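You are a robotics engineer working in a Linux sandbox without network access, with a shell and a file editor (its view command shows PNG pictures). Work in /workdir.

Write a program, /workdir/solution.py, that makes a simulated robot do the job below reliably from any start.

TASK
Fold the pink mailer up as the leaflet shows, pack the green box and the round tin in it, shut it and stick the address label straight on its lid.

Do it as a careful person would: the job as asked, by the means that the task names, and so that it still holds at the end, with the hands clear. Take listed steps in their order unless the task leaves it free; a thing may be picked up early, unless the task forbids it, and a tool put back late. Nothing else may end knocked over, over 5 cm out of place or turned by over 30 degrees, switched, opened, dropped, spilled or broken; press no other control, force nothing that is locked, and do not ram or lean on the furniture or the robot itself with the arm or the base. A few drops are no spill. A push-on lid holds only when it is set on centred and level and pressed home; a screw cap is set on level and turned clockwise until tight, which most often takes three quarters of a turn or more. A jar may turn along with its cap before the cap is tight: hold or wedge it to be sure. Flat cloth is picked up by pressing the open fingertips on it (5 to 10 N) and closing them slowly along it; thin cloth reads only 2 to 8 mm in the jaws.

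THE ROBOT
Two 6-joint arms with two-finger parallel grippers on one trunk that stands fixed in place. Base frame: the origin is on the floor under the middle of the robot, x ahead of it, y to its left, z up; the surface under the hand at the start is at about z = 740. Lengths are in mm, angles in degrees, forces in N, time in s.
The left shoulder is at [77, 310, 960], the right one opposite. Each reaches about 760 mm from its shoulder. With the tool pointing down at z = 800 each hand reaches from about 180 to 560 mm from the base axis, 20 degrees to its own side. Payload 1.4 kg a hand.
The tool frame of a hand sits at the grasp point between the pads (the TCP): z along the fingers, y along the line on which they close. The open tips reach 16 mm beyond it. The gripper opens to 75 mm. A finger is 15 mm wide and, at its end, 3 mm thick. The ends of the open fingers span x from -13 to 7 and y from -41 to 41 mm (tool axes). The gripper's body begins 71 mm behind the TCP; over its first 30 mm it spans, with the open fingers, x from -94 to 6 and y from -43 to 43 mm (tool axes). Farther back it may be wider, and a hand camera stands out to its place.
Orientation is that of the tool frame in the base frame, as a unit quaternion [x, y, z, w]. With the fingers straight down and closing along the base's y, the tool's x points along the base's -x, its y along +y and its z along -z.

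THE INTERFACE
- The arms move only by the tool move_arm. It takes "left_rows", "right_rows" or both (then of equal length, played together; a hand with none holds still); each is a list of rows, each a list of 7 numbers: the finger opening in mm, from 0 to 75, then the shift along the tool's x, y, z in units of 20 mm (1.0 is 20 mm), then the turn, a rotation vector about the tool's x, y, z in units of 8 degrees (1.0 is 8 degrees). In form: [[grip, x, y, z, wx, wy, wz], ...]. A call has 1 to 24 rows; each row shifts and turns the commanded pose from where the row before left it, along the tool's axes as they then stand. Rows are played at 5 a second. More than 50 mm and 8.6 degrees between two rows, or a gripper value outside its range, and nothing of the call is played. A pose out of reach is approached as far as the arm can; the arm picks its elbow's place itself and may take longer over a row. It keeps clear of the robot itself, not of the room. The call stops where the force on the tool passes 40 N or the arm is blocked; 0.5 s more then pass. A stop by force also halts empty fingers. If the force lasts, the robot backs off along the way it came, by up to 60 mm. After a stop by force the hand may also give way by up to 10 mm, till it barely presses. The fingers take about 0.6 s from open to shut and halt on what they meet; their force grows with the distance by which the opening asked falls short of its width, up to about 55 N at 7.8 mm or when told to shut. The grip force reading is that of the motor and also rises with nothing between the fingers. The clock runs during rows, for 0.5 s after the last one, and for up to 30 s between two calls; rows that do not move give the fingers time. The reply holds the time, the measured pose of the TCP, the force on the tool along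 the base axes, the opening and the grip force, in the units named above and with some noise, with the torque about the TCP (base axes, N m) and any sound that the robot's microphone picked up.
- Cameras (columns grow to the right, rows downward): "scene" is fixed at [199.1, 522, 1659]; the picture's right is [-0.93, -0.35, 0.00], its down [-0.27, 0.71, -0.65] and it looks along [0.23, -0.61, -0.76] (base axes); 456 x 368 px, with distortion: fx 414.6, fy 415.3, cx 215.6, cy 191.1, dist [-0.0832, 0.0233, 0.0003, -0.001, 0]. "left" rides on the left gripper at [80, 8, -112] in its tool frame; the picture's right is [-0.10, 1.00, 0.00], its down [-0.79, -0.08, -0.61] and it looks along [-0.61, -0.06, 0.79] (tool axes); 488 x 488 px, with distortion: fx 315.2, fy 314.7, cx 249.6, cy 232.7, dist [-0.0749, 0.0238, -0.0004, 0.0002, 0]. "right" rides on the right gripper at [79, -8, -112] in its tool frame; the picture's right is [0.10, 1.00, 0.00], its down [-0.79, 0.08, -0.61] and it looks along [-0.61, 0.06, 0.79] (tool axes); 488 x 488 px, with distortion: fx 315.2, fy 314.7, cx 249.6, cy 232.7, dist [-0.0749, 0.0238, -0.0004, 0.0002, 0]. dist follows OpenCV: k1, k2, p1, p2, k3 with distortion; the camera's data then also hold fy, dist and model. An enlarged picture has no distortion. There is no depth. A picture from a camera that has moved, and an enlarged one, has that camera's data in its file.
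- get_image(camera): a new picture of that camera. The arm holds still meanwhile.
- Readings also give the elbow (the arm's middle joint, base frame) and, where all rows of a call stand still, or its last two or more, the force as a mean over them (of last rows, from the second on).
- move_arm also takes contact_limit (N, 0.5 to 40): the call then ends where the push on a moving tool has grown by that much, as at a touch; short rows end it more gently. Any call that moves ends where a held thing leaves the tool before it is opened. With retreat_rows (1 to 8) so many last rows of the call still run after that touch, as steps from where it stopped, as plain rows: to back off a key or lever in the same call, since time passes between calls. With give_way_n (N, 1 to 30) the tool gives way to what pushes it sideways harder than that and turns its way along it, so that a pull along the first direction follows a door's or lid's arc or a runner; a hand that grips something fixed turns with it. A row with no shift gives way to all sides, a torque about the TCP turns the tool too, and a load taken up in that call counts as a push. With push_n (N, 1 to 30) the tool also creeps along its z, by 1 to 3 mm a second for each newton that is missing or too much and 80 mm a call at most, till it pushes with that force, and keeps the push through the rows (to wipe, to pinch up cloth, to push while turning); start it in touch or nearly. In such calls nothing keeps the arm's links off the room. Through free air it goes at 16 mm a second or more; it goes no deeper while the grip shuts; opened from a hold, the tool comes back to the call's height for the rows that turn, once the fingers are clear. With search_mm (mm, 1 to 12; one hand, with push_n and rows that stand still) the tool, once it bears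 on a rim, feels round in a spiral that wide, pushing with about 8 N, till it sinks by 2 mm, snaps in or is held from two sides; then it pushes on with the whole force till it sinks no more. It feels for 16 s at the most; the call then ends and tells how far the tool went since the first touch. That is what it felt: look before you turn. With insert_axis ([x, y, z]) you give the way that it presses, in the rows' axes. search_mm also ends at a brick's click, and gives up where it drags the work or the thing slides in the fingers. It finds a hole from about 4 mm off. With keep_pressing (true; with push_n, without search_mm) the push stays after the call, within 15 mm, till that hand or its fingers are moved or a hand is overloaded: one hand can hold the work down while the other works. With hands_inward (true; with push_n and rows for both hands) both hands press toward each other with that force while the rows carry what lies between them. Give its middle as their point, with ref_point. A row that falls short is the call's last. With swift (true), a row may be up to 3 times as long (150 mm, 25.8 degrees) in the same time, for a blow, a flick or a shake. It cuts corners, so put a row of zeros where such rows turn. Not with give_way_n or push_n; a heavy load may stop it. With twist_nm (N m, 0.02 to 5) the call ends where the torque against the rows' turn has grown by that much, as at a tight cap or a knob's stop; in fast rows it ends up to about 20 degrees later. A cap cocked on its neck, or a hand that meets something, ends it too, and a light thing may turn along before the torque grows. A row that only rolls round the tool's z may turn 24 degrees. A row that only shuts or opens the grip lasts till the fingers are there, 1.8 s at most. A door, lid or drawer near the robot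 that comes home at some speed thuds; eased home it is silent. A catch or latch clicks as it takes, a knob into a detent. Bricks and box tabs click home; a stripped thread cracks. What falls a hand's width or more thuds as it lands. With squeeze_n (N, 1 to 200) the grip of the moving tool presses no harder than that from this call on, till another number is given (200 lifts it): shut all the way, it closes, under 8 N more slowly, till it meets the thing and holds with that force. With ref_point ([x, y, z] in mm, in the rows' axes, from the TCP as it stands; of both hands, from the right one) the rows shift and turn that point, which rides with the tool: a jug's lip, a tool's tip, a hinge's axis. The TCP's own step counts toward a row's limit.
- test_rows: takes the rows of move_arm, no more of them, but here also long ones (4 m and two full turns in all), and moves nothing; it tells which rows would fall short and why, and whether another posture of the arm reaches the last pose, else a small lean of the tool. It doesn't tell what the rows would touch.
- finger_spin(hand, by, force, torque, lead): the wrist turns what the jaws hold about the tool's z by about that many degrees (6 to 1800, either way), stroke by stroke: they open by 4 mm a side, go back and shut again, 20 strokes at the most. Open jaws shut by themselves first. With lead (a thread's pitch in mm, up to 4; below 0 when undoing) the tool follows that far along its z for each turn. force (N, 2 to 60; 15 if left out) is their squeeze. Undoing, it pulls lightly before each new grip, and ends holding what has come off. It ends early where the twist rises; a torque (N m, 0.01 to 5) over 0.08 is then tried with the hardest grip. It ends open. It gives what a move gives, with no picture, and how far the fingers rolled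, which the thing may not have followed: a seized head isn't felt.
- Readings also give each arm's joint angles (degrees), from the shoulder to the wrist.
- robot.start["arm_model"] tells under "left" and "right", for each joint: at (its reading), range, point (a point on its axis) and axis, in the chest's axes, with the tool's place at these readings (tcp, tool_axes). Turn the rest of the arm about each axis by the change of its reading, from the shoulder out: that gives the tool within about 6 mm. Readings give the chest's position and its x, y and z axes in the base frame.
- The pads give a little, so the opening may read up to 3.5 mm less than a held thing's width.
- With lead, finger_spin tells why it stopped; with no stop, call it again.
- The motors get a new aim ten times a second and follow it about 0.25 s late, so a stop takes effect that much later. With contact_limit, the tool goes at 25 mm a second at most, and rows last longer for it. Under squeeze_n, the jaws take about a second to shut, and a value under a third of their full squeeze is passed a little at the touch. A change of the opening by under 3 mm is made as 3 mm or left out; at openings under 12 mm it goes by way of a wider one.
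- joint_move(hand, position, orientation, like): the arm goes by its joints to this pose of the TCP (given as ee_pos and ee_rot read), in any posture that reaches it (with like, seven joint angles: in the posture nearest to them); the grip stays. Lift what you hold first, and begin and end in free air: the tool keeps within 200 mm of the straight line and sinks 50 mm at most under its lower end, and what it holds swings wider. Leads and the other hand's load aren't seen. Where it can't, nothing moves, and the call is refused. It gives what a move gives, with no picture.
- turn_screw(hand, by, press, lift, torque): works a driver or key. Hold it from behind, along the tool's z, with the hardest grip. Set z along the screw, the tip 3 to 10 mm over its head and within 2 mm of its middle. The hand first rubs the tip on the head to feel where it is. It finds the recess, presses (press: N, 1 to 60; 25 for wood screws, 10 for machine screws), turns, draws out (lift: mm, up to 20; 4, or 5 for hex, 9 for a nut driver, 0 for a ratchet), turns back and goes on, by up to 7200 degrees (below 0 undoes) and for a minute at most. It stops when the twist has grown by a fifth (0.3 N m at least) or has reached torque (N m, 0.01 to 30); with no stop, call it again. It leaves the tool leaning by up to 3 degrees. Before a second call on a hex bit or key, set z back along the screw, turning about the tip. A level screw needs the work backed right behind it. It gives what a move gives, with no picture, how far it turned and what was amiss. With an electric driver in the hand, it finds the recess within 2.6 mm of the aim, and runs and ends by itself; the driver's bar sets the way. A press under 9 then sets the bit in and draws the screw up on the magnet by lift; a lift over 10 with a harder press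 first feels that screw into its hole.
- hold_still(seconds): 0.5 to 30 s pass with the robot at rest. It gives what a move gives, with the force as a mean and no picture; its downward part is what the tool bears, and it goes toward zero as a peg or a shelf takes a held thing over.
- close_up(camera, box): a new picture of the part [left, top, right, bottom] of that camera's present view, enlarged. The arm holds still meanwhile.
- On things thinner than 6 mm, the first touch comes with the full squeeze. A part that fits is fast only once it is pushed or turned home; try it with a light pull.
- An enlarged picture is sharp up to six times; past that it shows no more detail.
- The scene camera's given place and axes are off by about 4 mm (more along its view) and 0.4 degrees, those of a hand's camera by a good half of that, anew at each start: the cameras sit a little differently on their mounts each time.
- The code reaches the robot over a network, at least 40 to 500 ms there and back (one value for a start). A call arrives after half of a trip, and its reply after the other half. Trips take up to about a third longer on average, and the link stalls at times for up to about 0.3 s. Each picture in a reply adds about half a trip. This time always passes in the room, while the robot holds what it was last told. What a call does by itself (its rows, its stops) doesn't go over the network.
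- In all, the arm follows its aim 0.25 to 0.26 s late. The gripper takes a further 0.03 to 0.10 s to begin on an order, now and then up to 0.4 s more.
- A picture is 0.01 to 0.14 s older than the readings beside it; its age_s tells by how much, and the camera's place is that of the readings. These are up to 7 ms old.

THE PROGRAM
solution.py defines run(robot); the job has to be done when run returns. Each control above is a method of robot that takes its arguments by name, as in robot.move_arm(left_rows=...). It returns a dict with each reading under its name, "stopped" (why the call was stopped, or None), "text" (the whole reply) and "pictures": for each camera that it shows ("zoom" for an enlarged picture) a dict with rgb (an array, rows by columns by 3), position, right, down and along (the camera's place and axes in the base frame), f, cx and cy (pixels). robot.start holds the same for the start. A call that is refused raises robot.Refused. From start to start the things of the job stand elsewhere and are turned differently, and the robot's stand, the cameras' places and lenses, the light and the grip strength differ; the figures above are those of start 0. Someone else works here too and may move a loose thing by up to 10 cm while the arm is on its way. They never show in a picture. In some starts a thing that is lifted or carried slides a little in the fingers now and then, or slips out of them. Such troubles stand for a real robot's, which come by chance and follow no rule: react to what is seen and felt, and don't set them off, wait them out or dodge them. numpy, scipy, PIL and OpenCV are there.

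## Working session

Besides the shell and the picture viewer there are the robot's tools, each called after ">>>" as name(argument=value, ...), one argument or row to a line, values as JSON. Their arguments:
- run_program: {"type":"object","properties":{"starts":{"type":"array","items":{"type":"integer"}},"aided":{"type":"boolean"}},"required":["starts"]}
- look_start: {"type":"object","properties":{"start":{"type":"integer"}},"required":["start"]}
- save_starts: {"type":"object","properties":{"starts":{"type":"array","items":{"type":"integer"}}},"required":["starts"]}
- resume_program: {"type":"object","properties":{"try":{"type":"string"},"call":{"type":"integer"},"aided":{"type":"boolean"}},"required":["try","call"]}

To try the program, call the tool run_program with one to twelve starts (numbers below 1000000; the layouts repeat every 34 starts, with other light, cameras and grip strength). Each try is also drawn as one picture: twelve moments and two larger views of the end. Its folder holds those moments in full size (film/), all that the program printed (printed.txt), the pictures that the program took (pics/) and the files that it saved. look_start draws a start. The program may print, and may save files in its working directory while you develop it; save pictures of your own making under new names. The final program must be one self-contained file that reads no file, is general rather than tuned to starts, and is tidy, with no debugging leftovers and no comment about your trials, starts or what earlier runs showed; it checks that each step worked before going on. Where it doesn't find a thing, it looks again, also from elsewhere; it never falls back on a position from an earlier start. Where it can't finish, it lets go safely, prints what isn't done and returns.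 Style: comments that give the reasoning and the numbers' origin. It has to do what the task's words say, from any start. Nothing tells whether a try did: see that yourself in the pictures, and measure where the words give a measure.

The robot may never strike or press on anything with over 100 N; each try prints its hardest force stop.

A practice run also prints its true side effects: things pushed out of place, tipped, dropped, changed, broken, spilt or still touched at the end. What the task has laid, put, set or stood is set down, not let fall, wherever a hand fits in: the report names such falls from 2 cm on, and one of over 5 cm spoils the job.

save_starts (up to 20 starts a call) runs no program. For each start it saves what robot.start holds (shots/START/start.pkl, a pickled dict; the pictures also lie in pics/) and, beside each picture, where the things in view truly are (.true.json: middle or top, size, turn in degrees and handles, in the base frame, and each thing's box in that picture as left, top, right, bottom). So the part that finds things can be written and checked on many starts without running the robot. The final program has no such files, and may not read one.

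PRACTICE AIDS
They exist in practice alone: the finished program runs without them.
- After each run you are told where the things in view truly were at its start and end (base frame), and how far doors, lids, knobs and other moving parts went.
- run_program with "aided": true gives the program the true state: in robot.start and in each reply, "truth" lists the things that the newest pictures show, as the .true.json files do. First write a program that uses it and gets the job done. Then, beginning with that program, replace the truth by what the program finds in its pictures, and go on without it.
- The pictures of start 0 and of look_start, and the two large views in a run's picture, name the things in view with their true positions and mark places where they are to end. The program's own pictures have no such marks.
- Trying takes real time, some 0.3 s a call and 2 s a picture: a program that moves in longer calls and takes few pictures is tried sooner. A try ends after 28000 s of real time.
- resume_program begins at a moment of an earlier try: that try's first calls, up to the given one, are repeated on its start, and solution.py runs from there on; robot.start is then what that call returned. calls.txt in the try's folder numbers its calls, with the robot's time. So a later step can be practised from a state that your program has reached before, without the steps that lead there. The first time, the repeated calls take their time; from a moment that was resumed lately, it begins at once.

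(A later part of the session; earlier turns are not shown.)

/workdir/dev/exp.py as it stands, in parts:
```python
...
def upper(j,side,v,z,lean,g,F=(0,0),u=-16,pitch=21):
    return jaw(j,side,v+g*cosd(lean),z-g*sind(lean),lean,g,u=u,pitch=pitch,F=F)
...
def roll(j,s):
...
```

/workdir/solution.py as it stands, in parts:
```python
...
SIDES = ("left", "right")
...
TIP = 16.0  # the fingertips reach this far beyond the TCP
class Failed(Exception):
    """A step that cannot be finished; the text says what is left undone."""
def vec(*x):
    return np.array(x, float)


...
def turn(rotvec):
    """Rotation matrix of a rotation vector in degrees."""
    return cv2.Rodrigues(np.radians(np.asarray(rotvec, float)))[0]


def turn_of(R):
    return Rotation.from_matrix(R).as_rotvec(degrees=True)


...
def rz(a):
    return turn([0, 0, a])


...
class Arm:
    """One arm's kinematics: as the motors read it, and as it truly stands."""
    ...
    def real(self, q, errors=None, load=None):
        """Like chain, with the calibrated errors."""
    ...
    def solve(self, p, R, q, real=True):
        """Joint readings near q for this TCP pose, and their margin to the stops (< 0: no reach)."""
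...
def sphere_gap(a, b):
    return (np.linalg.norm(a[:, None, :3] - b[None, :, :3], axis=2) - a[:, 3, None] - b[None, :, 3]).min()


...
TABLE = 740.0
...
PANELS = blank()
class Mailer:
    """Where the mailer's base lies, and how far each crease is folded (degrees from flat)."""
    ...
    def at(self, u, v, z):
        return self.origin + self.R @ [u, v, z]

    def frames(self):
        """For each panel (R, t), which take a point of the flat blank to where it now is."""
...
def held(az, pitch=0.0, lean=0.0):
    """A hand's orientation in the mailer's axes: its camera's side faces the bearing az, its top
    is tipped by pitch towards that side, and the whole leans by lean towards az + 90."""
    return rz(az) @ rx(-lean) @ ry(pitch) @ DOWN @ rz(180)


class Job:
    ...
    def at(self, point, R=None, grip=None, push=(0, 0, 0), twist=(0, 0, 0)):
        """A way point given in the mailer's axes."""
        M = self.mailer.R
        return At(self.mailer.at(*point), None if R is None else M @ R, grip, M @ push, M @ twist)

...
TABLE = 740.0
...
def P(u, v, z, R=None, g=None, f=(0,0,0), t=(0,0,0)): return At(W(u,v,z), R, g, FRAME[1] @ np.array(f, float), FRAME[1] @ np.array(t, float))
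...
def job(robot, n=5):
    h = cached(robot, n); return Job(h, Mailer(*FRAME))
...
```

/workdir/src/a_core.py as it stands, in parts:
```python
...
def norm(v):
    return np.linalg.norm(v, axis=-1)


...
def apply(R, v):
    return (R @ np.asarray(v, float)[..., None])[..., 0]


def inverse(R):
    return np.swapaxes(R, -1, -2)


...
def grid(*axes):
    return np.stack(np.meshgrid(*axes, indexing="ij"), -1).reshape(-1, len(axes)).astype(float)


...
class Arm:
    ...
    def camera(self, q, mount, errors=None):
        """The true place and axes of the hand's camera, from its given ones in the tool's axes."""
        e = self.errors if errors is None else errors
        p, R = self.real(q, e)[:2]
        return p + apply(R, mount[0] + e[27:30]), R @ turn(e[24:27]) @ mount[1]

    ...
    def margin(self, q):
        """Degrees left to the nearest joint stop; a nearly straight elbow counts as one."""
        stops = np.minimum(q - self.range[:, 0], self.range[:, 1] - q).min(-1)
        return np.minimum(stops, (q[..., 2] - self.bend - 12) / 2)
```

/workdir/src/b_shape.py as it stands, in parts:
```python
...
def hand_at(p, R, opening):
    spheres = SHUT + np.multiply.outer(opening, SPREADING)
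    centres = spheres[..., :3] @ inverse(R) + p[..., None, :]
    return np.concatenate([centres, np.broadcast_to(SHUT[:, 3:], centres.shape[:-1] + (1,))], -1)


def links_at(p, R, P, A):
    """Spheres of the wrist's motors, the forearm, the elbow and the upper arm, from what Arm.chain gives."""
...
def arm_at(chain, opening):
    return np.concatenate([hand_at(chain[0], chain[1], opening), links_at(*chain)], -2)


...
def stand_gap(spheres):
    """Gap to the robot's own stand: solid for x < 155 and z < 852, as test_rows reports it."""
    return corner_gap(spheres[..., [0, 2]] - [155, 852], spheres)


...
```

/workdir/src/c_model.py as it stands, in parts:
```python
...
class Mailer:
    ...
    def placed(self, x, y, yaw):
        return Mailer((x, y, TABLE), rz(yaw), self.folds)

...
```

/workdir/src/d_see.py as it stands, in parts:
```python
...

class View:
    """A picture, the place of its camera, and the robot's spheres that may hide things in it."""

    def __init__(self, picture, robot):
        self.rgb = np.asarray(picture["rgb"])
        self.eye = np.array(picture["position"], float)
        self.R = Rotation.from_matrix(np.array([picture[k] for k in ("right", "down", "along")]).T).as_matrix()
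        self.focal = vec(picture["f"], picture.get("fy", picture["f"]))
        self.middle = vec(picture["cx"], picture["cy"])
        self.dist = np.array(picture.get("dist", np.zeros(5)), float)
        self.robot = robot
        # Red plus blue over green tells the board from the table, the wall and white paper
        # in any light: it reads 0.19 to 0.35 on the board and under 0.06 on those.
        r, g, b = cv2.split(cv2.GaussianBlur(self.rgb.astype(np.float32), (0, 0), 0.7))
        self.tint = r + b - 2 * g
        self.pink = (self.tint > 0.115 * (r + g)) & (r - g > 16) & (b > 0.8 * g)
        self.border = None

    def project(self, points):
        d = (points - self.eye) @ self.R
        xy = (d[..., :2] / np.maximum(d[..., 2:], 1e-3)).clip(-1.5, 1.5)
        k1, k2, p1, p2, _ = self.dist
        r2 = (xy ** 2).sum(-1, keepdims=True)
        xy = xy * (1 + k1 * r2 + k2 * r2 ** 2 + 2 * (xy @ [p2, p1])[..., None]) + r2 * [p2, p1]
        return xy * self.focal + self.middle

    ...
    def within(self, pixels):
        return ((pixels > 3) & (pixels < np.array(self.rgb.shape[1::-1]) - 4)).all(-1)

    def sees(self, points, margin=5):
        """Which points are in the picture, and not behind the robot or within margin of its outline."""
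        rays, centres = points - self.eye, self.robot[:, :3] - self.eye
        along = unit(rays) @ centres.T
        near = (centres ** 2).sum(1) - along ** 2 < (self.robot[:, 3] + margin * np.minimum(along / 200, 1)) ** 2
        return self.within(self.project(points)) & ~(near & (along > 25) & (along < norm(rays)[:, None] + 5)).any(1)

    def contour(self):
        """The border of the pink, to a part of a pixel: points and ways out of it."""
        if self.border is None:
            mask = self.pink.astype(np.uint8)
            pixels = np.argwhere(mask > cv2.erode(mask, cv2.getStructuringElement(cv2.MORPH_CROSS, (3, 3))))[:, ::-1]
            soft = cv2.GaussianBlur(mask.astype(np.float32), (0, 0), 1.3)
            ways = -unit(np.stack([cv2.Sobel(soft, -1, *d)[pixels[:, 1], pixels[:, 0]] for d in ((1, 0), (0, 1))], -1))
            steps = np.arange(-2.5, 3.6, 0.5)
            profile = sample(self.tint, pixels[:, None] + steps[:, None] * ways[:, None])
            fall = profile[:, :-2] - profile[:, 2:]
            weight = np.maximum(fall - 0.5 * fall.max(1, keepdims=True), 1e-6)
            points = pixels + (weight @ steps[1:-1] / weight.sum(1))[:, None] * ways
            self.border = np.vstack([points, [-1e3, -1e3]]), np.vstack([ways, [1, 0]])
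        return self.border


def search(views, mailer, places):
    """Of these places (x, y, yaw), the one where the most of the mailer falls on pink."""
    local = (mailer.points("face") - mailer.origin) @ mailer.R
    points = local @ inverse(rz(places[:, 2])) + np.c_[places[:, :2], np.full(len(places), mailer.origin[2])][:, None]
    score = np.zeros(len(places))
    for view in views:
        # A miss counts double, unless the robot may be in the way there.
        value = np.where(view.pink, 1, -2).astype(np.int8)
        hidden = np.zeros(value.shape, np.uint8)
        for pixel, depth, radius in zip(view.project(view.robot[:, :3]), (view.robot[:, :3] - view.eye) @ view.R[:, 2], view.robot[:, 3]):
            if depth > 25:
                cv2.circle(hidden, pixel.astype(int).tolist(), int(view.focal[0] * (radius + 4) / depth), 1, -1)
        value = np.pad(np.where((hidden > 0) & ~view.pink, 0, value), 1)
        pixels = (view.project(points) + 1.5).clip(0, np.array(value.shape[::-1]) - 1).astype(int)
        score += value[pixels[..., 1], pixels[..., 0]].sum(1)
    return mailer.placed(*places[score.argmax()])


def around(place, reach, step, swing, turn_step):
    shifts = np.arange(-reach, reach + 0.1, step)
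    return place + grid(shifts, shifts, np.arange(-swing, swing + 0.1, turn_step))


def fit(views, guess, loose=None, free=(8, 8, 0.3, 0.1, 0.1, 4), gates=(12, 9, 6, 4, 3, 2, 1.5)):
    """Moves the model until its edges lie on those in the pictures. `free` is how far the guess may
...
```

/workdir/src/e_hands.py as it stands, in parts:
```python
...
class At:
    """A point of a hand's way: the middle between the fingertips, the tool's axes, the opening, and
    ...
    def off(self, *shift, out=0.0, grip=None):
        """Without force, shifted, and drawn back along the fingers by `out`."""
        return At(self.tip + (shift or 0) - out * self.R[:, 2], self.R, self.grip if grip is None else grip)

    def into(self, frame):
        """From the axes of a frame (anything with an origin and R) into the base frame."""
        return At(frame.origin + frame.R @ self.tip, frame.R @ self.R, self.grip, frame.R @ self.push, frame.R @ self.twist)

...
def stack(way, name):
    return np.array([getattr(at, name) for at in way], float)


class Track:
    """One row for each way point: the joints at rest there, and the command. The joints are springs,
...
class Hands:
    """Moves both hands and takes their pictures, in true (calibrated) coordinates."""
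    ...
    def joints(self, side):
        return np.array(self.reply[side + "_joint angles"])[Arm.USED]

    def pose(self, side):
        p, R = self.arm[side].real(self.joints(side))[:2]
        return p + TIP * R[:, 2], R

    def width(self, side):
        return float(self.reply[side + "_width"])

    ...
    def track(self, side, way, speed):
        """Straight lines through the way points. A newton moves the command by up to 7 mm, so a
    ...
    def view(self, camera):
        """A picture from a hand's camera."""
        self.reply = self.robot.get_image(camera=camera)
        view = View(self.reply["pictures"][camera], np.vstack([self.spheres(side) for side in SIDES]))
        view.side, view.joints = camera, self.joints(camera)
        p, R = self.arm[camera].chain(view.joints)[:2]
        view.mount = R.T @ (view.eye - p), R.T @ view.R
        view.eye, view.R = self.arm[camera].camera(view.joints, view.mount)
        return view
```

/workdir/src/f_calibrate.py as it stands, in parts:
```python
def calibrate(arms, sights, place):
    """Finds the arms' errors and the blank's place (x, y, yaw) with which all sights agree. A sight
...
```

View /workdir/tmp/a.png

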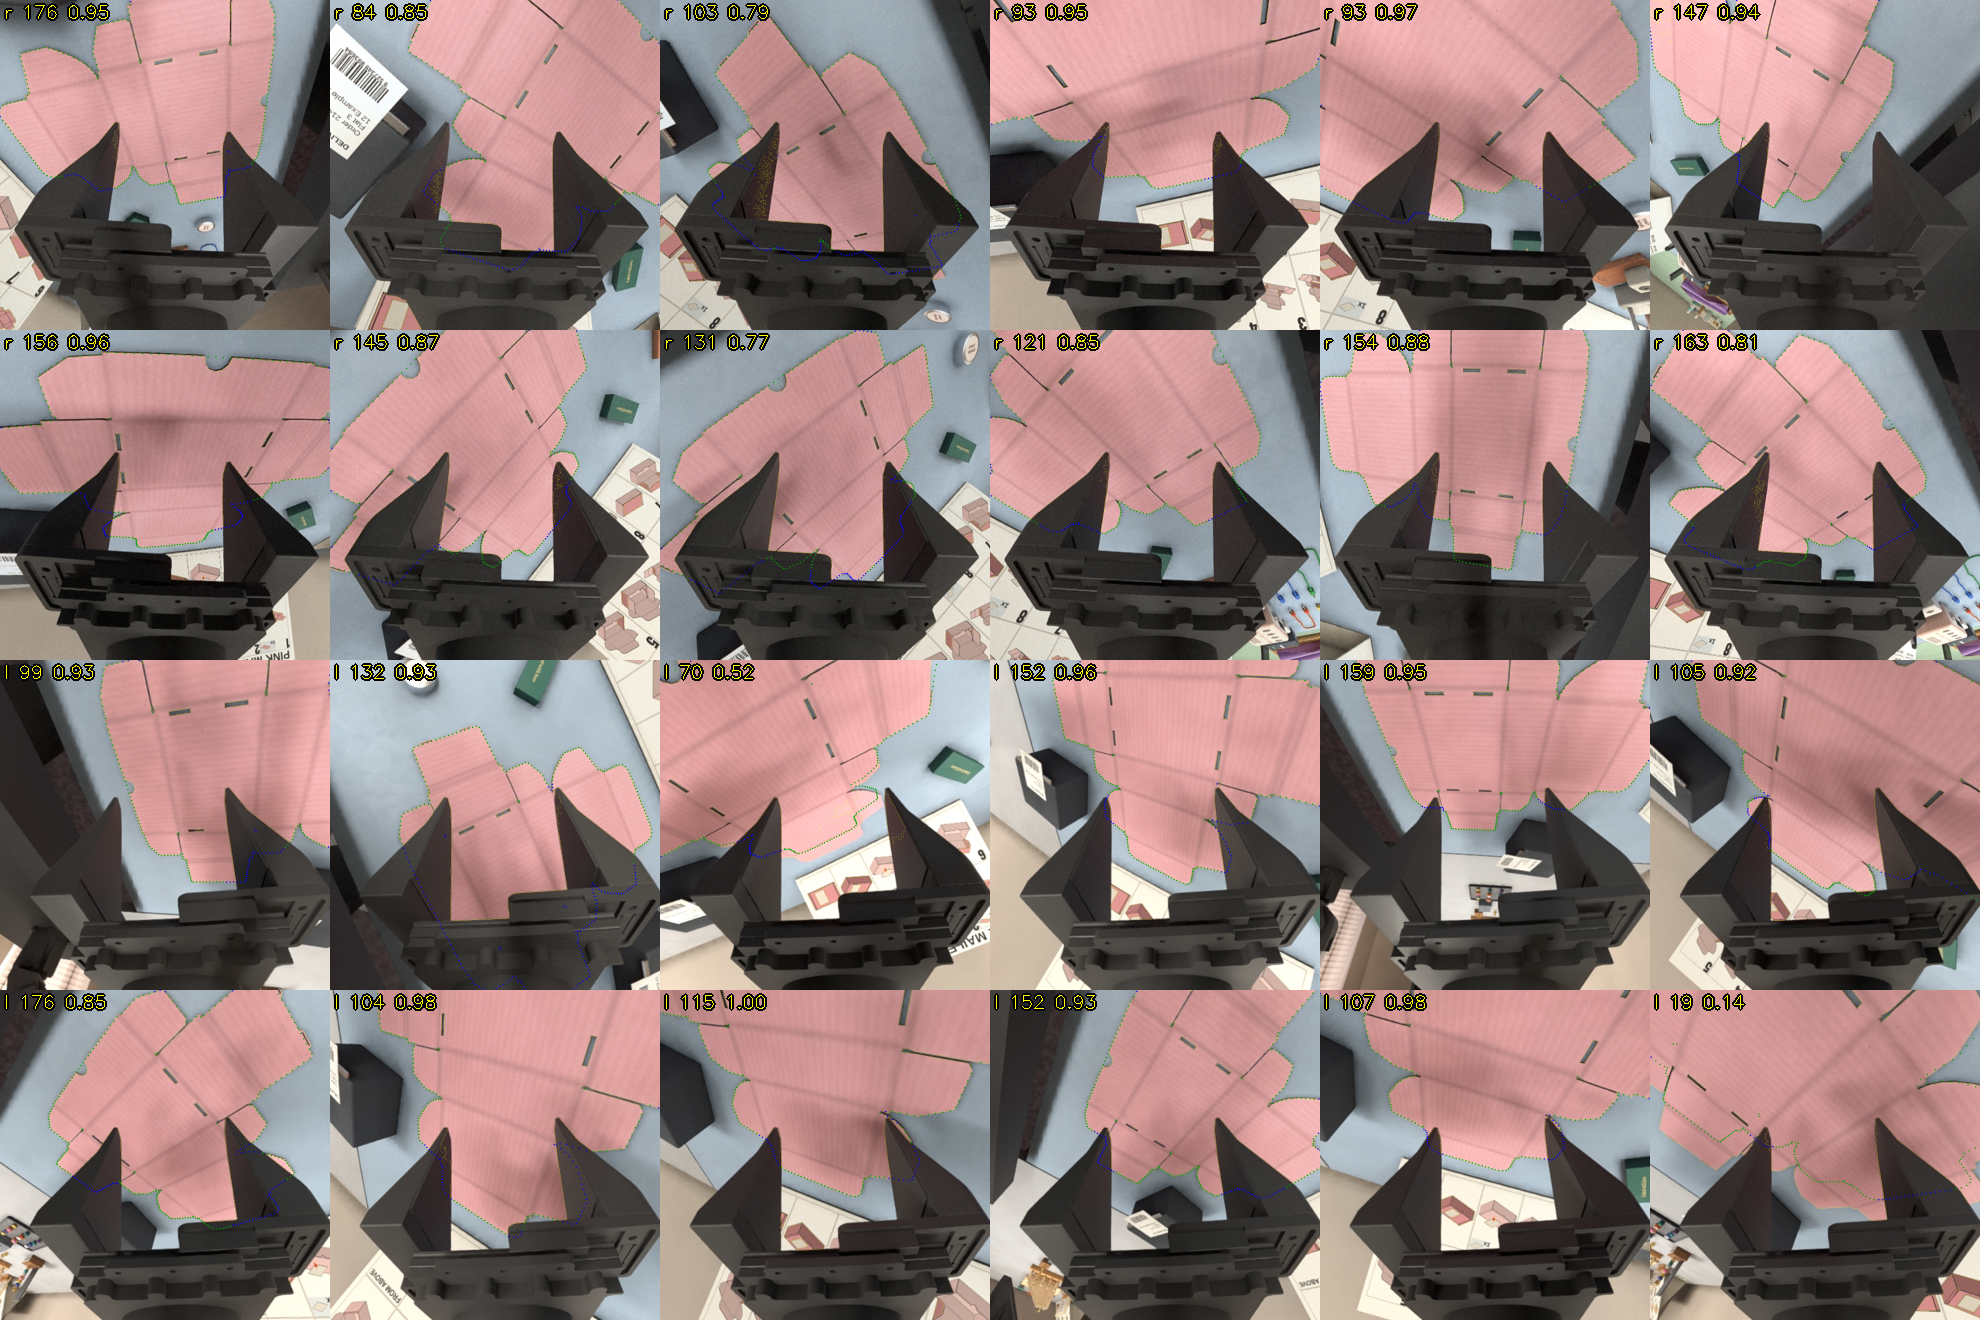

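```bash
cd /workdir && python3 - <<'E'
p='src/d_see.py'; s=open(p).read()
s=s.replace('''        self.border = None

''','''        # The gripper, the stand and the feeder are nearly black, and may hide the board's edge.
        dark = cv2.erode((np.maximum(r, g) < 85).astype(np.uint8), np.ones((5, 5)))
        self.dark = cv2.dilate(dark, np.ones((13, 13))) > 0
        self.border = None

''')
s=s.replace('''        return self.within(self.project(points)) & ~(near & (along > 25) & (along < norm(rays)[:, None] + 5)).any(1)''',
'''        pixels = self.project(points)
        return self.within(pixels) & ~pick(self.dark, pixels) & ~(near & (along > 25) & (along < norm(rays)[:, None] + 5)).any(1)''')
s=s.replace('''class View:''','''def pick(mask, pixels):
    """The mask's values at the nearest pixels; 0 outside the picture."""
    k = (pixels + 1.5).clip(0, np.array(mask.shape[::-1]) + 1).astype(int)
    return np.pad(mask, 1)[k[..., 1], k[..., 0]]


class View:''')
s=s.replace('''np.argwhere(mask > cv2.erode(mask, cv2.getStructuringElement(cv2.MORPH_CROSS, (3, 3))))[:, ::-1]''','''np.argwhere((mask > cv2.erode(mask, cv2.getStructuringElement(cv2.MORPH_CROSS, (3, 3)))) & ~self.dark)[:, ::-1]''')
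s=s.replace('''        hidden = np.zeros(value.shape, np.uint8)''','''        hidden = view.dark.astype(np.uint8)''')
s=s.replace('''        value = np.pad(np.where((hidden > 0) & ~view.pink, 0, value), 1)
        pixels = (view.project(points) + 1.5).clip(0, np.array(value.shape[::-1]) - 1).astype(int)
        score += value[pixels[..., 1], pixels[..., 0]].sum(1)
''','''        score += pick(np.where((hidden > 0) & ~view.pink, 0, value), view.project(points)).sum(1)
''')
open(p,'w').write(s)
p='src/e_hands.py'; s=open(p).read()
s=s.replace('''        """A picture from a hand's camera."""
''','''        """A new picture; a hand's camera gets its calibrated place."""
''')
s=s.replace('''        view.side, view.joints = camera, self.joints(camera)
        p, R = self.arm[camera].chain(view.joints)[:2]
        view.mount = R.T @ (view.eye - p), R.T @ view.R
        view.eye, view.R = self.arm[camera].camera(view.joints, view.mount)
        return view
''','''        if camera in SIDES:
            view.side, view.joints = camera, self.joints(camera)
            p, R = self.arm[camera].chain(view.joints)[:2]
            view.mount = R.T @ (view.eye - p), R.T @ view.R
            view.eye, view.R = self.arm[camera].camera(view.joints, view.mount)
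        return view
''')
open(p,'w').write(s)
E
cat > src/g_bench.py <<'E'


# ---------------------------------------------------------------------------- the bench

class Bench:
    """What stands round the mailer: heights over a grid of the table, and a few known blocks."""

    CELL, CORNER, SHAPE = 10.0, vec(60, -700, TABLE), (85, 141, 40)
    CELLS = CORNER + CELL * grid(range(SHAPE[0]), range(SHAPE[1]), [0])

    def __init__(self, heights):
        self.heights, self.blocks = heights.reshape(self.SHAPE[:2]), {}
        solid = self.CELL * np.arange(self.SHAPE[2]) < self.heights[..., None]
        self.field = self.CELL * (distance_transform_edt(~solid) - distance_transform_edt(solid).clip(1) + 0.5)

    def gap(self, spheres, skip=()):
        cells = np.moveaxis((spheres[..., :3] - self.CORNER) / self.CELL, -1, 0)
        gap = (map_coordinates(self.field, cells, order=1, mode="nearest") - spheres[..., 3]).min(-1)
        return np.min([gap] + [block.gap(spheres) for name, block in self.blocks.items() if name not in skip], 0)
E
cat > src/h_worker.py <<'E'


# ---------------------------------------------------------------------------- getting about

def mirrored(side, az, pitch=0.0, lean=0.0):
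    """held() for the left hand, or its mirror image for the right."""
    return held(SIGN[side] * az, pitch, SIGN[side] * lean)


def shortfall(value, wanted):
    return np.maximum(wanted - value, 0)


class Worker:
    """The hands, with what is known of the mailer and the bench, and safe ways to move them."""

    def __init__(self, robot):
        self.hands, self.mailer = Hands(robot), None
        self.bench = Bench(np.full(len(Bench.CELLS), 90.0))
        self.load = {side: np.zeros((0, 4)) for side in SIDES}  # spheres of what a hand holds, in its axes

    def gaps(self, side, q, grip):
        """An arm's gaps to the table, the stand, the other arm, the bench's things and the mailer."""
        chain = self.hands.arm[side].real(q)
        load = self.load[side][:, :3] @ inverse(chain[1]) + chain[0][:, None]
        spheres = np.concatenate([hand_at(*chain[:2], grip), np.dstack([load, np.tile(self.load[side][:, 3], (len(q), 1))]),
                                  links_at(*chain)], 1)
        return np.stack([(spheres[..., 2] - spheres[..., 3]).min(1) - TABLE,
                         stand_gap(arm_at(self.hands.arm[side].chain(q), grip)[:, :-2]),
                         sphere_gap(spheres, self.hands.spheres(OTHER[side])) - 10,
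                         self.bench.gap(spheres),
                         self.mailer.gap(spheres) if self.mailer else np.full(len(q), 99)], 1)

    def play(self, tracks, **options):
        left, why = self.hands.play(tracks, **options)
        if why:
            raise Failed(why)

    def travel(self, side, goal):
        """Takes a hand through free air, by its joints: directly, or by a detour if that is clearer."""
        hands, arm, start = self.hands, self.hands.arm[side], self.hands.goal[side]
        best = None
        for x, y, z in ((0, 0, 0), (0, 0, 50), (0, 60, 40), (0, 0, 120), (0, 130, 70), (50, 60, 100), (-60, 60, 110),
                        (0, 70, 190), (0, 200, 140), (60, 0, 200)):
            detour = [start.off(x, SIGN[side] * y, z), goal.off(x, SIGN[side] * y, z)]
            for vias in ([detour[:1], detour[1:], detour] if z else [[]]):
                way = [start] + vias + [goal]
                corners = arm.solve(stack(way, "tip"), stack(way, "R"))
                if vias and arm.margin(corners[1:-1]).min() < 2:
                    continue
                # A row takes at most 45 mm, or 11 degrees of a joint.
                steps = np.maximum(norm(np.diff(stack(way, "tip"), axis=0)) / 45, np.abs(np.diff(corners, axis=0)).max(1) / 11)
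                marks = np.r_[0, np.cumsum(np.ceil(steps + 1e-3))]
                rows = np.arange(marks[-1] + 1)
                q = np.stack([np.interp(rows, marks, joint) for joint in corners.T], 1)
                grip = np.interp(rows, [0, marks[-1]], [start.grip, goal.grip])
                # 25 mm all round, but near its ends no more than they have.
                gaps = self.gaps(side, q, grip)
                wanted = np.minimum(np.minimum(gaps[0] + 5 * rows[:, None], gaps[-1] + 5 * rows[::-1, None]) - 3, 25)
                lack = shortfall(gaps, wanted).max()
                if best is None or len(rows) + 1.5 * lack < best[0]:
                    best = len(rows) + 1.5 * lack, lack, q[1:], grip[1:], shortfall(gaps, np.minimum(wanted, 0)).max()
            if best[1] < 4:
                break
        _, _, q, grip, clash = best
        if clash > 5 or arm.margin(q[-1]) < 0:
            raise Failed(f"the {side} hand has no free way to {np.round(goal.tip)}")
        p, R = arm.real(q)[:2]
        self.play({side: Track(arm, [At(*pose) for pose in zip(p + TIP * R[..., 2], R, grip)][:-1] + [goal.off()], q)})

    def viewpoint(self, side, target, az, pitch, lean=0, distance=340):
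        """A free pose, as near to this one as may be, from which the hand's camera sees the target.
        The gripper fills the lower part of the picture, so the aim is 24 degrees off the tool's axis."""
        k = grid([0, -20, 20], [1, 0.65, 0.3], [1, 0.85, 1.15, 1.3], [0, -50, 50])
        R = mirrored(side, az + k[:, 0], pitch * k[:, 1], lean * k[:, 1])
        tips = target + np.outer(k[:, 3], [1, 0, 0]) - apply(R, vec(80, 0, -112 - TIP) + np.outer(distance * k[:, 2], [-0.41, 0, 0.91]))
        q = self.hands.arm[side].solve(tips, R)
        cost = np.abs(k - k[0]) @ [0.15, 10, 15, 0.06] + 3 * shortfall(self.hands.arm[side].margin(q), 8)
        near = cost.argsort()[:40]
        best = near[(cost[near] + shortfall(self.gaps(side, q[near], np.full(len(near), 75.0)), 25).sum(1)).argmin()]
        return At(tips[best], R[best], 75)

    def park(self, side):
        self.travel(side, At((270, 390 * SIGN[side], TABLE + 220), mirrored(side, 180, 8), 75))

    def find_blank(self):
        """Looks for the flat blank all over the bench, with all cameras."""
        views = [self.hands.view(camera) for camera in ("scene",) + SIDES]
        places = grid(np.arange(170, 500, 22), np.arange(-220, 240, 22), np.arange(-56, 57, 8))
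        self.mailer = search(views[:1], Mailer((0, 0, TABLE), np.eye(3)), places)
        self.mailer = fit(views[:1], search(views[:1], self.mailer, around(self.mailer.place, 15, 5, 6, 3)))
        return views

    def sight(self, view):
        """A hand's view with the flat blank fitted to it, free in all six ways."""
        guess = search([view], self.mailer, around(self.mailer.place, 40, 8, 6, 3))
        return view, fit([view], guess, free=(25, 25, 25, 5, 5, 5), gates=(20, 16, 12, 9, 6, 4, 3, 2, 1.5))

    def settle(self, sights):
        """Calibrates the arms with these sights, and fits the blank to each of them anew."""
        place, misfits = calibrate(self.hands.arm, [s for s in sights if s[1].support > 0.6], self.mailer.place)
        self.mailer = self.mailer.placed(*place)
        for k, (view, _) in enumerate(sights):
            view.eye, view.R = self.hands.arm[view.side].camera(view.joints, view.mount)
            sights[k] = view, fit([view], self.mailer, free=(25, 25, 25, 5, 5, 5))
        for side in SIDES:
            self.hands.goal[side] = At(*self.hands.pose(side, self.hands.aim[side]), self.hands.goal[side].grip)
        return misfits

    def learn_arms(self):
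        """The hands lie degrees off from where the motors read them. The flat blank is a pattern of known
        size, so views of it from postures like those of the work tell the joints' errors."""
        hands, blank = self.hands, self.mailer
        self.bench = Bench(90 + 2 * shortfall(270, ((Bench.CELLS - blank.origin) @ blank.R)[:, 0]).clip(0) * 0
                           + 2 * shortfall(-((Bench.CELLS - blank.origin) @ blank.R)[:, 0], -270))
        sights = []

        def watch(sides):
            for side in sides:
                self.travel(side, self.viewpoint(side, self.mailer.at(30, 60 * SIGN[side], 0), 115, 18, distance=380))

        watch(SIDES)
        sights += [self.sight(hands.view(side)) for side in SIDES]
        self.settle(sights)
        for side in SIDES:
            self.park(OTHER[side])
            for pose in ((90, 32, -28), (100, 3, -35), (60, 12, 5), (90, 32, 35), (100, 0, 45), (135, 10, 15),
                         (180, 8, 30), (185, 22, 0), (180, 12, -42)):
                self.travel(side, self.viewpoint(side, self.mailer.at(45, 0, 0), *pose))
                sights.append(self.sight(hands.view(side)))
            self.settle(sights)
        self.park("right")
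        watch(SIDES)
        sights += [self.sight(hands.view(side)) for side in SIDES]
        self.settle(sights)
        return sights, self.settle(sights)
E
python3 - <<'E'
p='/workdir/src/e_hands.py'; s=open(p).read()
s=s.replace('''    def pose(self, side):
        p, R = self.arm[side].real(self.joints(side))[:2]''','''    def pose(self, side, q=None):
        p, R = self.arm[side].real(self.joints(side) if q is None else q)[:2]''')
open(p,'w').write(s)
p='/workdir/src/h_worker.py'; s=open(p).read()
s=s.replace('''Bench(90 + 2 * shortfall(270, ((Bench.CELLS - blank.origin) @ blank.R)[:, 0]).clip(0) * 0
                           + 2 * shortfall(-((Bench.CELLS - blank.origin) @ blank.R)[:, 0], -270))''','''Bench(90 + 2 * ((Bench.CELLS - blank.at(270, 0, 0)) @ blank.R[:, 0]).clip(0))''')
open(p,'w').write(s)
E
cat > src/z_dev.py <<'E'


# ---------------------------------------------------------------- development aids
import pickle, os, sys, time, glob, traceback, json
np.set_printoptions(precision=1, suppress=True, linewidth=220)
_log = open('log.txt', 'w', buffering=1)
def log(*a): print(*a, file=_log)
NAMES = {'front':'front wall','back':'back wall','lid':'lid','tuck':'tuck flap'}
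SHORT = {'front':'F','back':'B','lid':'lid','tuck':'tuck'}
for _s in SIDES:
    for _a,_b,_k in (('front ear','front ear','fe'),('back ear','back ear','be'),('outer','outer wall','o'),('top','wall top','t'),('inner','inner wall','i'),('wing','lid wing','w')):
        NAMES[f'{_s} {_a}'] = f'{_s} {_b}'; SHORT[f'{_s} {_a}'] = _s[0].upper()+_k
class Dev: job = None; truth = {}; n = 0; gauge = None; t = 0; shots = 0
def true_place():
    m = Dev.truth.get('pink mailer')
    return None if m is None else gauged(vec(*m['centre'][:2], m['yaw'] + 90))
def gauged(p):
    if Dev.gauge is None: return p
    a, b = Dev.gauge; d = rz(b[2] - a[2])[:2, :2] @ (p[:2] - a[:2]) + b[:2]
    return vec(*d, p[2] + b[2] - a[2])
def true_folds(): return {k: Dev.truth['pink mailer ' + n]['now'] for k, n in NAMES.items() if 'pink mailer ' + n in Dev.truth}
def fold_line(f): return ' '.join(f'{SHORT[k]}={v:.0f}' for k, v in f.items() if k in SHORT and abs(v) > 0.6)
def truth_line():
    m = Dev.truth.get('pink mailer')
    return (f"{true_place()} tilt {m['tilt']} " if m else '') + fold_line(true_folds())
class Counting:
    def __init__(s, robot): s._r = robot; s.start = robot.start; s.Refused = robot.Refused
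    def __getattr__(s, k):
        f = getattr(s._r, k)
        def g(**kw):
            try: r = f(**kw)
            except s.Refused as e: log('    ! refused', k, str(e)[:200]); raise
            Dev.n += 1; Dev.t = r.get('t', Dev.t)
            if r.get('truth') is not None and r.get('pictures'): Dev.truth = {t['name']: t for t in r['truth']}
            if k in ('move_arm', 'joint_move', 'hold_still'):
                for line in r['text'].split('\n'):
                    if not line.startswith(('t:', 'stops so far', 'left_', 'right_', 'left joints', 'right joints', 'chest')): log('    !', line[:230])
            return r
        return g
_play = Hands.play
def _logged_play(self, tracks, **options):
    out = _play(self, tracks, **options); m = Dev.job.mailer if Dev.job else None
    o, M = (m.origin, m.R) if m else (np.zeros(3), np.eye(3))
    where = [f.name for f in traceback.extract_stack()[:-1] if f.name not in ('play', 'move', '<module>', 'run', 'main', 'do', '<lambda>')][-2:]
    for s, tr in tracks.items():
        p, Rr = self.pose(s); a = tr.way[-1]
        log(f"#{Dev.n} {self.reply['t']} {'/'.join(where)} {s[0].upper()}{len(tr.way)} at {M.T@(p-o)} d {M.T@(p-a.tip)} r {M.T@turn_of(Rr@a.R.T)} F {M.T@self.reply[s+'_contact_force']}{' w %.1f' % self.width(s) if a.grip < 74 else ''}", out[1] or '')
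        LAGS.append((s, tr.aims[-1], self.joints(s), tr.aims[-1] - tr.aims[max(-2, -len(tr.aims))], norm(a.push)))
    return out
LAGS = []
Hands.play = _logged_play
def scene_shot(j, tag='', half=190, centre=None):
    sc = Dev.scene; d = np.array([sc['right'], sc['down'], sc['along']]) @ ((j.mailer.at(20, 0, 50) if centre is None else centre) - sc['position'])
    x, y, w = sc['cx'] + sc['f']*d[0]/d[2], sc['cy'] + sc['f']*d[1]/d[2], sc['f']*half/d[2]
    r = j.hands.robot.close_up(camera='scene', box=[max(0,x-w), max(0,y-w*.8), min(455,x+w), min(367,y+w*.8)])
    cv2.imwrite(f'v{Dev.n:03d}{tag}.jpg', r['pictures']['zoom']['rgb'][..., ::-1]); log(f'#{Dev.n}   >> {tag}', truth_line())
def slim(view):
    d = dict(vars(view))
    for k in ('tint', 'pink', 'dark', 'border'): d.pop(k, None)
    return d
def begin(robot, cls):
    Dev.scene = {k: v for k, v in robot.start['pictures']['scene'].items() if k != 'rgb'}
    Dev.truth = {t['name']: t for t in robot.start.get('truth') or []}
    Dev.job = cls(Counting(robot)); return Dev.job
E
cat > mk.sh <<'E'
#!/bin/bash
# usage: mk.sh < experiment   : solution.py = src + dev aids + experiment
cd /workdir; cat > tmp/exp.py; cat src/[a-y]_*.py src/z_dev.py tmp/exp.py > solution.py; python3 -m py_compile solution.py
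E
./mk.sh <<'E'
def run(robot):
    j=begin(robot,Worker); h=j.hands; t0=time.process_time(); out={'start':robot.start}
    try:
        first=sorted(SIDES,key=lambda s:-SIGN[s]*h.goal[s].tip[1])
        for s in first: j.park(s)
        views=j.find_blank(); log('blank',j.mailer.place,j.mailer.support,j.mailer.found,truth_line()); out['first']=[slim(v) for v in views]; out['scene_fit']=j.mailer.place
        sights,mis=j.learn_arms(); log('cal',j.mailer.place,truth_line(),'\n',mis,'\n',np.array([100*s[1].support for s in sights]).round(),[int(s[1].found) for s in sights])
        out.update(sights=[slim(s[0]) for s in sights],errors={s:h.arm[s].errors for s in SIDES},place=j.mailer.place)
        sv=[]
        for s in SIDES:
            for tgt,az,p in (((560,250),165,22),((430,330),180,5)):
                j.travel(s,j.viewpoint(s,vec(tgt[0],SIGN[s]*tgt[1],740),az,p,distance=400)); sv.append(slim(h.view(s)))
            j.park(s)
        sv.append(slim(h.view('scene'))); out['survey']=sv
        log('cpu',time.process_time()-t0)
        m=j.mailer; P=lambda u,v,z,f=(0,0,0),a=0: At((u,v,z),held(-90+a,12),75,f).into(m)
        mv=lambda way,sp: j.play({'right':h.track('right',way,sp)})
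        j.bench=Bench(np.r_[10.,np.zeros(len(Bench.CELLS)-1)])
        j.travel('right',P(70,0,110)); mv([P(70,0,12)],120); mv([P(70,0,0),P(70,0,1,(0,0,-8))],40); scene_shot(j)
        mv([P(90,25,1,(1.5,2,-8))],40); scene_shot(j)
        mv([P(90,25,1,(0,0,-8),12)]*2,40); scene_shot(j)
        mv([P(90,25,3,a=12),P(90,25,110,a=12)],100); scene_shot(j)
    except Exception: log(traceback.format_exc())
    out['lags']=LAGS; pickle.dump(out,open('data.pkl','wb'))
E
cat > tmp/fake.py <<'E'
"""kinematic stand-in for the robot, to catch slips before a real run"""
import pickle,sys,os,runpy,numpy as np
n=int(sys.argv[1]); os.makedirs('/workdir/tmp/dry',exist_ok=True); os.chdir('/workdir/tmp/dry')
G=runpy.run_path('/workdir/solution.py'); G=G['run'].__globals__; globals().update({k:v for k,v in G.items() if not k.startswith('__') and k!='n'})
st=pickle.load(open(f'/workdir/shots/{n}/start.pkl','rb'))
class R:
    start=st; Refused=RuntimeError
    def __init__(s):
        s.arm={k:Arm(st,k) for k in SIDES}; s.r=dict(st); s.r.update(stopped=None,text='t:'); s.r.pop('pictures')
        for a in s.arm.values(): a.errors=a.errors*0
    def q(s,k): return np.array(s.r[k+'_joint angles'])[Arm.USED]
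    def joint_move(s,**k): return dict(s.r)
    def hold_still(s,seconds): s.r['t']+=seconds; return dict(s.r)
    def move_arm(s,**kw):
        for k in SIDES:
            if k+'_rows' in kw:
                p,Q=s.arm[k].chain(s.q(k))[:2]; lim=3 if kw.get('swift') else 1
                for r in kw[k+'_rows']:
                    r=np.array(r); assert norm(r[1:4])<=2.5*lim and norm(r[4:])<=1.075*lim and 0<=r[0]<=75,r
                    p=p+Q@r[1:4]*20; Q=Q@turn(r[4:]*8)
                s.r[k+'_joint angles']=np.insert(s.arm[k].solve(p+16*Q[:,2],Q),2,0); s.r[k+'_width']=r[0]; nrow=len(kw[k+'_rows'])
        s.r['t']=round(s.r['t']+nrow*.2+.8,1); return dict(s.r)
    def get_image(s,camera):
        pic=dict(st['pictures'][camera]); s.r['t']=round(s.r['t']+.4,1)
        if camera!='scene':
            p0,R0=s.arm[camera].chain(np.array(st[camera+'_joint angles'])[Arm.USED])[:2]; p,Q=s.arm[camera].chain(s.q(camera))[:2]
            pic['position']=p+Q@R0.T@(pic['position']-p0)
            for k in('right','down','along'): pic[k]=Q@R0.T@pic[k]
        v=View(pic,np.zeros((1,4))); im=np.zeros((v.rgb.shape[0]*2,v.rgb.shape[1]*2,3),'u1')+np.uint8([155,168,184])
        for name,(Q,t) in M.frames.items():
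            c=PANELS[name].corners; c=np.vstack([np.linspace(a,b,6) for a,b in zip(c,np.roll(c,-1,0))])+[0,0,1.4]
            cv2.fillPoly(im,[np.round(v.project(c@Q.T+t)*2+.5).astype('i4')],(210,152,156))
        pic['rgb']=cv2.resize(im,None,fx=.5,fy=.5,interpolation=cv2.INTER_AREA)
        return dict(s.r,pictures={camera:pic})
    def close_up(s,camera,box): r=s.get_image(camera); r['pictures']={'zoom':r['pictures'][camera]}; return r
T={t['name']:t for c in('scene','left','right') for t in json.load(open(f'/workdir/shots/{n}/pics/000_{c}.true.json'))['things']}
M=Mailer((*T['pink mailer']['centre'][:2],740),rz(T['pink mailer']['yaw']+90))
G['run'](R()); print(open('log.txt').read())
E
python3 tmp/fake.py 19 | cut -c1-170
```

```text
#3 1.4 park/travel L3 at [270. 390. 960.] d [ 0. -0. -0.] r [-0. -0. -0.] F [ 0.  -0.3  0.3] 
#4 4.0 park/travel R9 at [ 270. -390.  960.] d [ 0.  0. -0.] r [ 0. -0.  0.] F [-0.2 -0.1  0.9] 
blank [222.8  41.9  22. ] 0.9042553191489362 255 
#8 7.0 watch/travel L5 at [ 23.3 199.2 183.7] d [-0. -0. -0.] r [0. 0. 0.] F [-0.1 -0.3  0.3] 
#9 9.2 watch/travel R7 at [ -71.3 -155.1  184. ] d [ 0. -0.  0.] r [ 0. -0. -0.] F [-0.2 -0.   0.9] 
#12 12.2 park/travel R7 at [-116.3 -419.3  220. ] d [ 0.  0. -0.] r [ 0. -0.  0.] F [-0.2 -0.   0.9] 
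#13 14.2 learn_arms/travel L6 at [133.   93.7 141.1] d [ 0.  0. -0.] r [-0.  0.  0.] F [-0.1 -0.3  0.3] 
#15 16.0 learn_arms/travel L3 at [ 90.3 101.  145.8] d [0. 0. 0.] r [-0.  0.  0.] F [-0.1 -0.3  0.3] 
#17 18.0 learn_arms/travel L4 at [111.7  70.3 164.5] d [0. 0. 0.] r [-0. -0.  0.] F [-0.1 -0.3  0.3] 
#19 20.4 learn_arms/travel L6 at [ 37.5 171.3 170.1] d [0. 0. 0.] r [-0. -0. -0.] F [-0.1 -0.3  0.3] 
#21 22.8 learn_arms/travel L6 at [-29.3  76.6 158.3] d [0. 0. 0.] r [ 0. -0. -0.] F [-0.1 -0.3  0.3] 
#23 24.4 learn_arms/travel L2 at [-30.2  65.9 162.6] d [-0.  0. -0.] r [ 0. -0. -0.] F [-0.1 -0.3  0.3] 
#25 26.4 learn_arms/travel L4 at [-18.3 -21.5 123.4] d [-0.  0. -0.] r [ 0. -0. -0.] F [-0.1 -0.3  0.3] 
#27 28.4 learn_arms/travel L4 at [-72.6  36.1 145.9] d [-0.  0. -0.] r [ 0. -0. -0.] F [-0.1 -0.3  0.3] 
#29 30.6 learn_arms/travel L5 at [ -2.8 104.3 152.5] d [ 0. -0.  0.] r [-0. -0.  0.] F [-0.1 -0.3  0.3] 
#31 33.2 park/travel L7 at [174.7 305.3 220. ] d [-0. -0. -0.] r [-0.  0. -0.] F [-0.1 -0.3  0.3] 
#32 35.4 learn_arms/travel R7 at [  40.2 -201.6  133. ] d [0. 0. 0.] r [ 0. -0. -0.] F [-0.2 -0.   0.9] 
#34 37.4 learn_arms/travel R4 at [   7.5 -104.2  145.8] d [0. 0. 0.] r [ 0. -0. -0.] F [-0.2 -0.   0.9] 
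#36 39.4 learn_arms/travel R4 at [ 44.3 -96.9 164.5] d [-0.  0.  0.] r [-0. -0.  0.] F [-0.2 -0.   0.9] 
#38 41.4 learn_arms/travel R4 at [ -79.4 -118.1  170.1] d [-0.  0. -0.] r [-0.  0.  0.] F [-0.2 -0.   0.9] 
#40 43.8 learn_arms/travel R6 at [-134.2   16.9  161.1] d [-0. -0. -0.] r [-0.  0. -0.] F [-0.2 -0.   0.9] 
#42 45.6 learn_arms/travel R3 at [-54.9   4.8 162.6] d [-0. -0. -0.] r [-0.  0.  0.] F [-0.2 -0.   0.9] 
#44 47.6 learn_arms/travel R4 at [ 11.8  35.8 131.6] d [-0.  0. -0.] r [ 0.  0. -0.] F [-0.2 -0.   0.9] 
#46 49.4 learn_arms/travel R3 at [-64.7  55.7 145.9] d [-0.  0. -0.] r [-0.  0. -0.] F [-0.2 -0.   0.9] 
#48 51.4 learn_arms/travel R4 at [-61.8 -41.9 152.5] d [-0.  0. -0.] r [-0.  0.  0.] F [-0.2 -0.   0.9] 
#50 54.4 park/travel R9 at [-117.9 -418.2  220. ] d [-0.  0.  0.] r [ 0. -0. -0.] F [-0.2 -0.   0.9] 
#51 56.2 watch/travel L5 at [ 22.7 199.2 183.7] d [ 0. -0. -0.] r [0. 0. 0.] F [-0.1 -0.3  0.3] 
#52 58.4 watch/travel R7 at [ -71.9 -155.1  183.7] d [0. 0. 0.] r [ 0. -0. -0.] F [-0.2 -0.   0.9] 
cal [222.8  42.   22. ]  
 [0.5 0.4 0.5 0.4 0.6 0.6 0.5 0.3 0.5 0.5 0.5 0.5 0.7 0.4 0.5 0.6 0.5 0.4 0.7 0.4 0.6 0.5] 
 [ 98.  99.  99.  99.  99. 100.  99. 100. 100.  99.  99.  99.  99. 100. 100.  99. 100.  99. 100. 100.  98. 100.] [214, 224, 188, 162, 203, 242, 190, 192, 157, 197, 187, 2
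#55 61.2 travel L6 at [257.8 166.7 187.3] d [-0.  0. -0.] r [ 0. -0.  0.] F [-0.1 -0.3  0.3] 
#57 63.0 travel L3 at [203.4 228.5 227.8] d [-0. -0.  0.] r [-0.  0.  0.] F [-0.1 -0.3  0.3] 
#59 64.6 park/travel L2 at [174.1 305.  220. ] d [-0. -0. -0.] r [-0.  0.  0.] F [-0.1 -0.3  0.3] 
#60 66.6 travel R6 at [  38.3 -376.8  187.3] d [-0. -0. -0.] r [-0.  0. -0.] F [-0.2 -0.   0.9] 
#62 68.4 travel R3 at [ -43.8 -383.5  227.8] d [-0.  0.  0.] r [ 0. -0. -0.] F [-0.2 -0.   0.9] 
#64 70.0 park/travel R2 at [-118.  -418.2  220. ] d [0. 0. 0.] r [ 0. -0. -0.] F [-0.2 -0.   0.9] 
cpu 8.817287475
#66 73.4 travel R11 at [ 70.  -0. 110.] d [-0. -0. -0.] r [-0.  0.  0.] F [-0.2 -0.   0.9] 
#67 75.2  R5 at [70. -0. 12.] d [-0. -0. -0.] r [-0.  0.  0.] F [-0.2 -0.   0.9] 
#68 77.2  R6 at [ 54.  -11.2 -20.1] d [-16.  -11.2 -21.1] r [-2.2  3.2  0. ] F [-0.2 -0.   0.9] 
#69   >>  
#70 79.4  R5 at [ 89.   29.9 -18.1] d [ -1.    4.9 -19.1] r [1.  0.1 0.7] F [-0.2 -0.   0.9] 
#71   >>  
#72 81.2  R3 at [ 73.9  13.3 -23.2] d [-16.1 -11.7 -24.2] r [-2.3  3.3  0. ] F [-0.2 -0.   0.9] 
#73   >>  
#74 84.4  R10 at [ 90.  25. 110.] d [-0. -0. -0.] r [-0.  0.  0.] F [-0.2 -0.   0.9] 
#75   >>  
```

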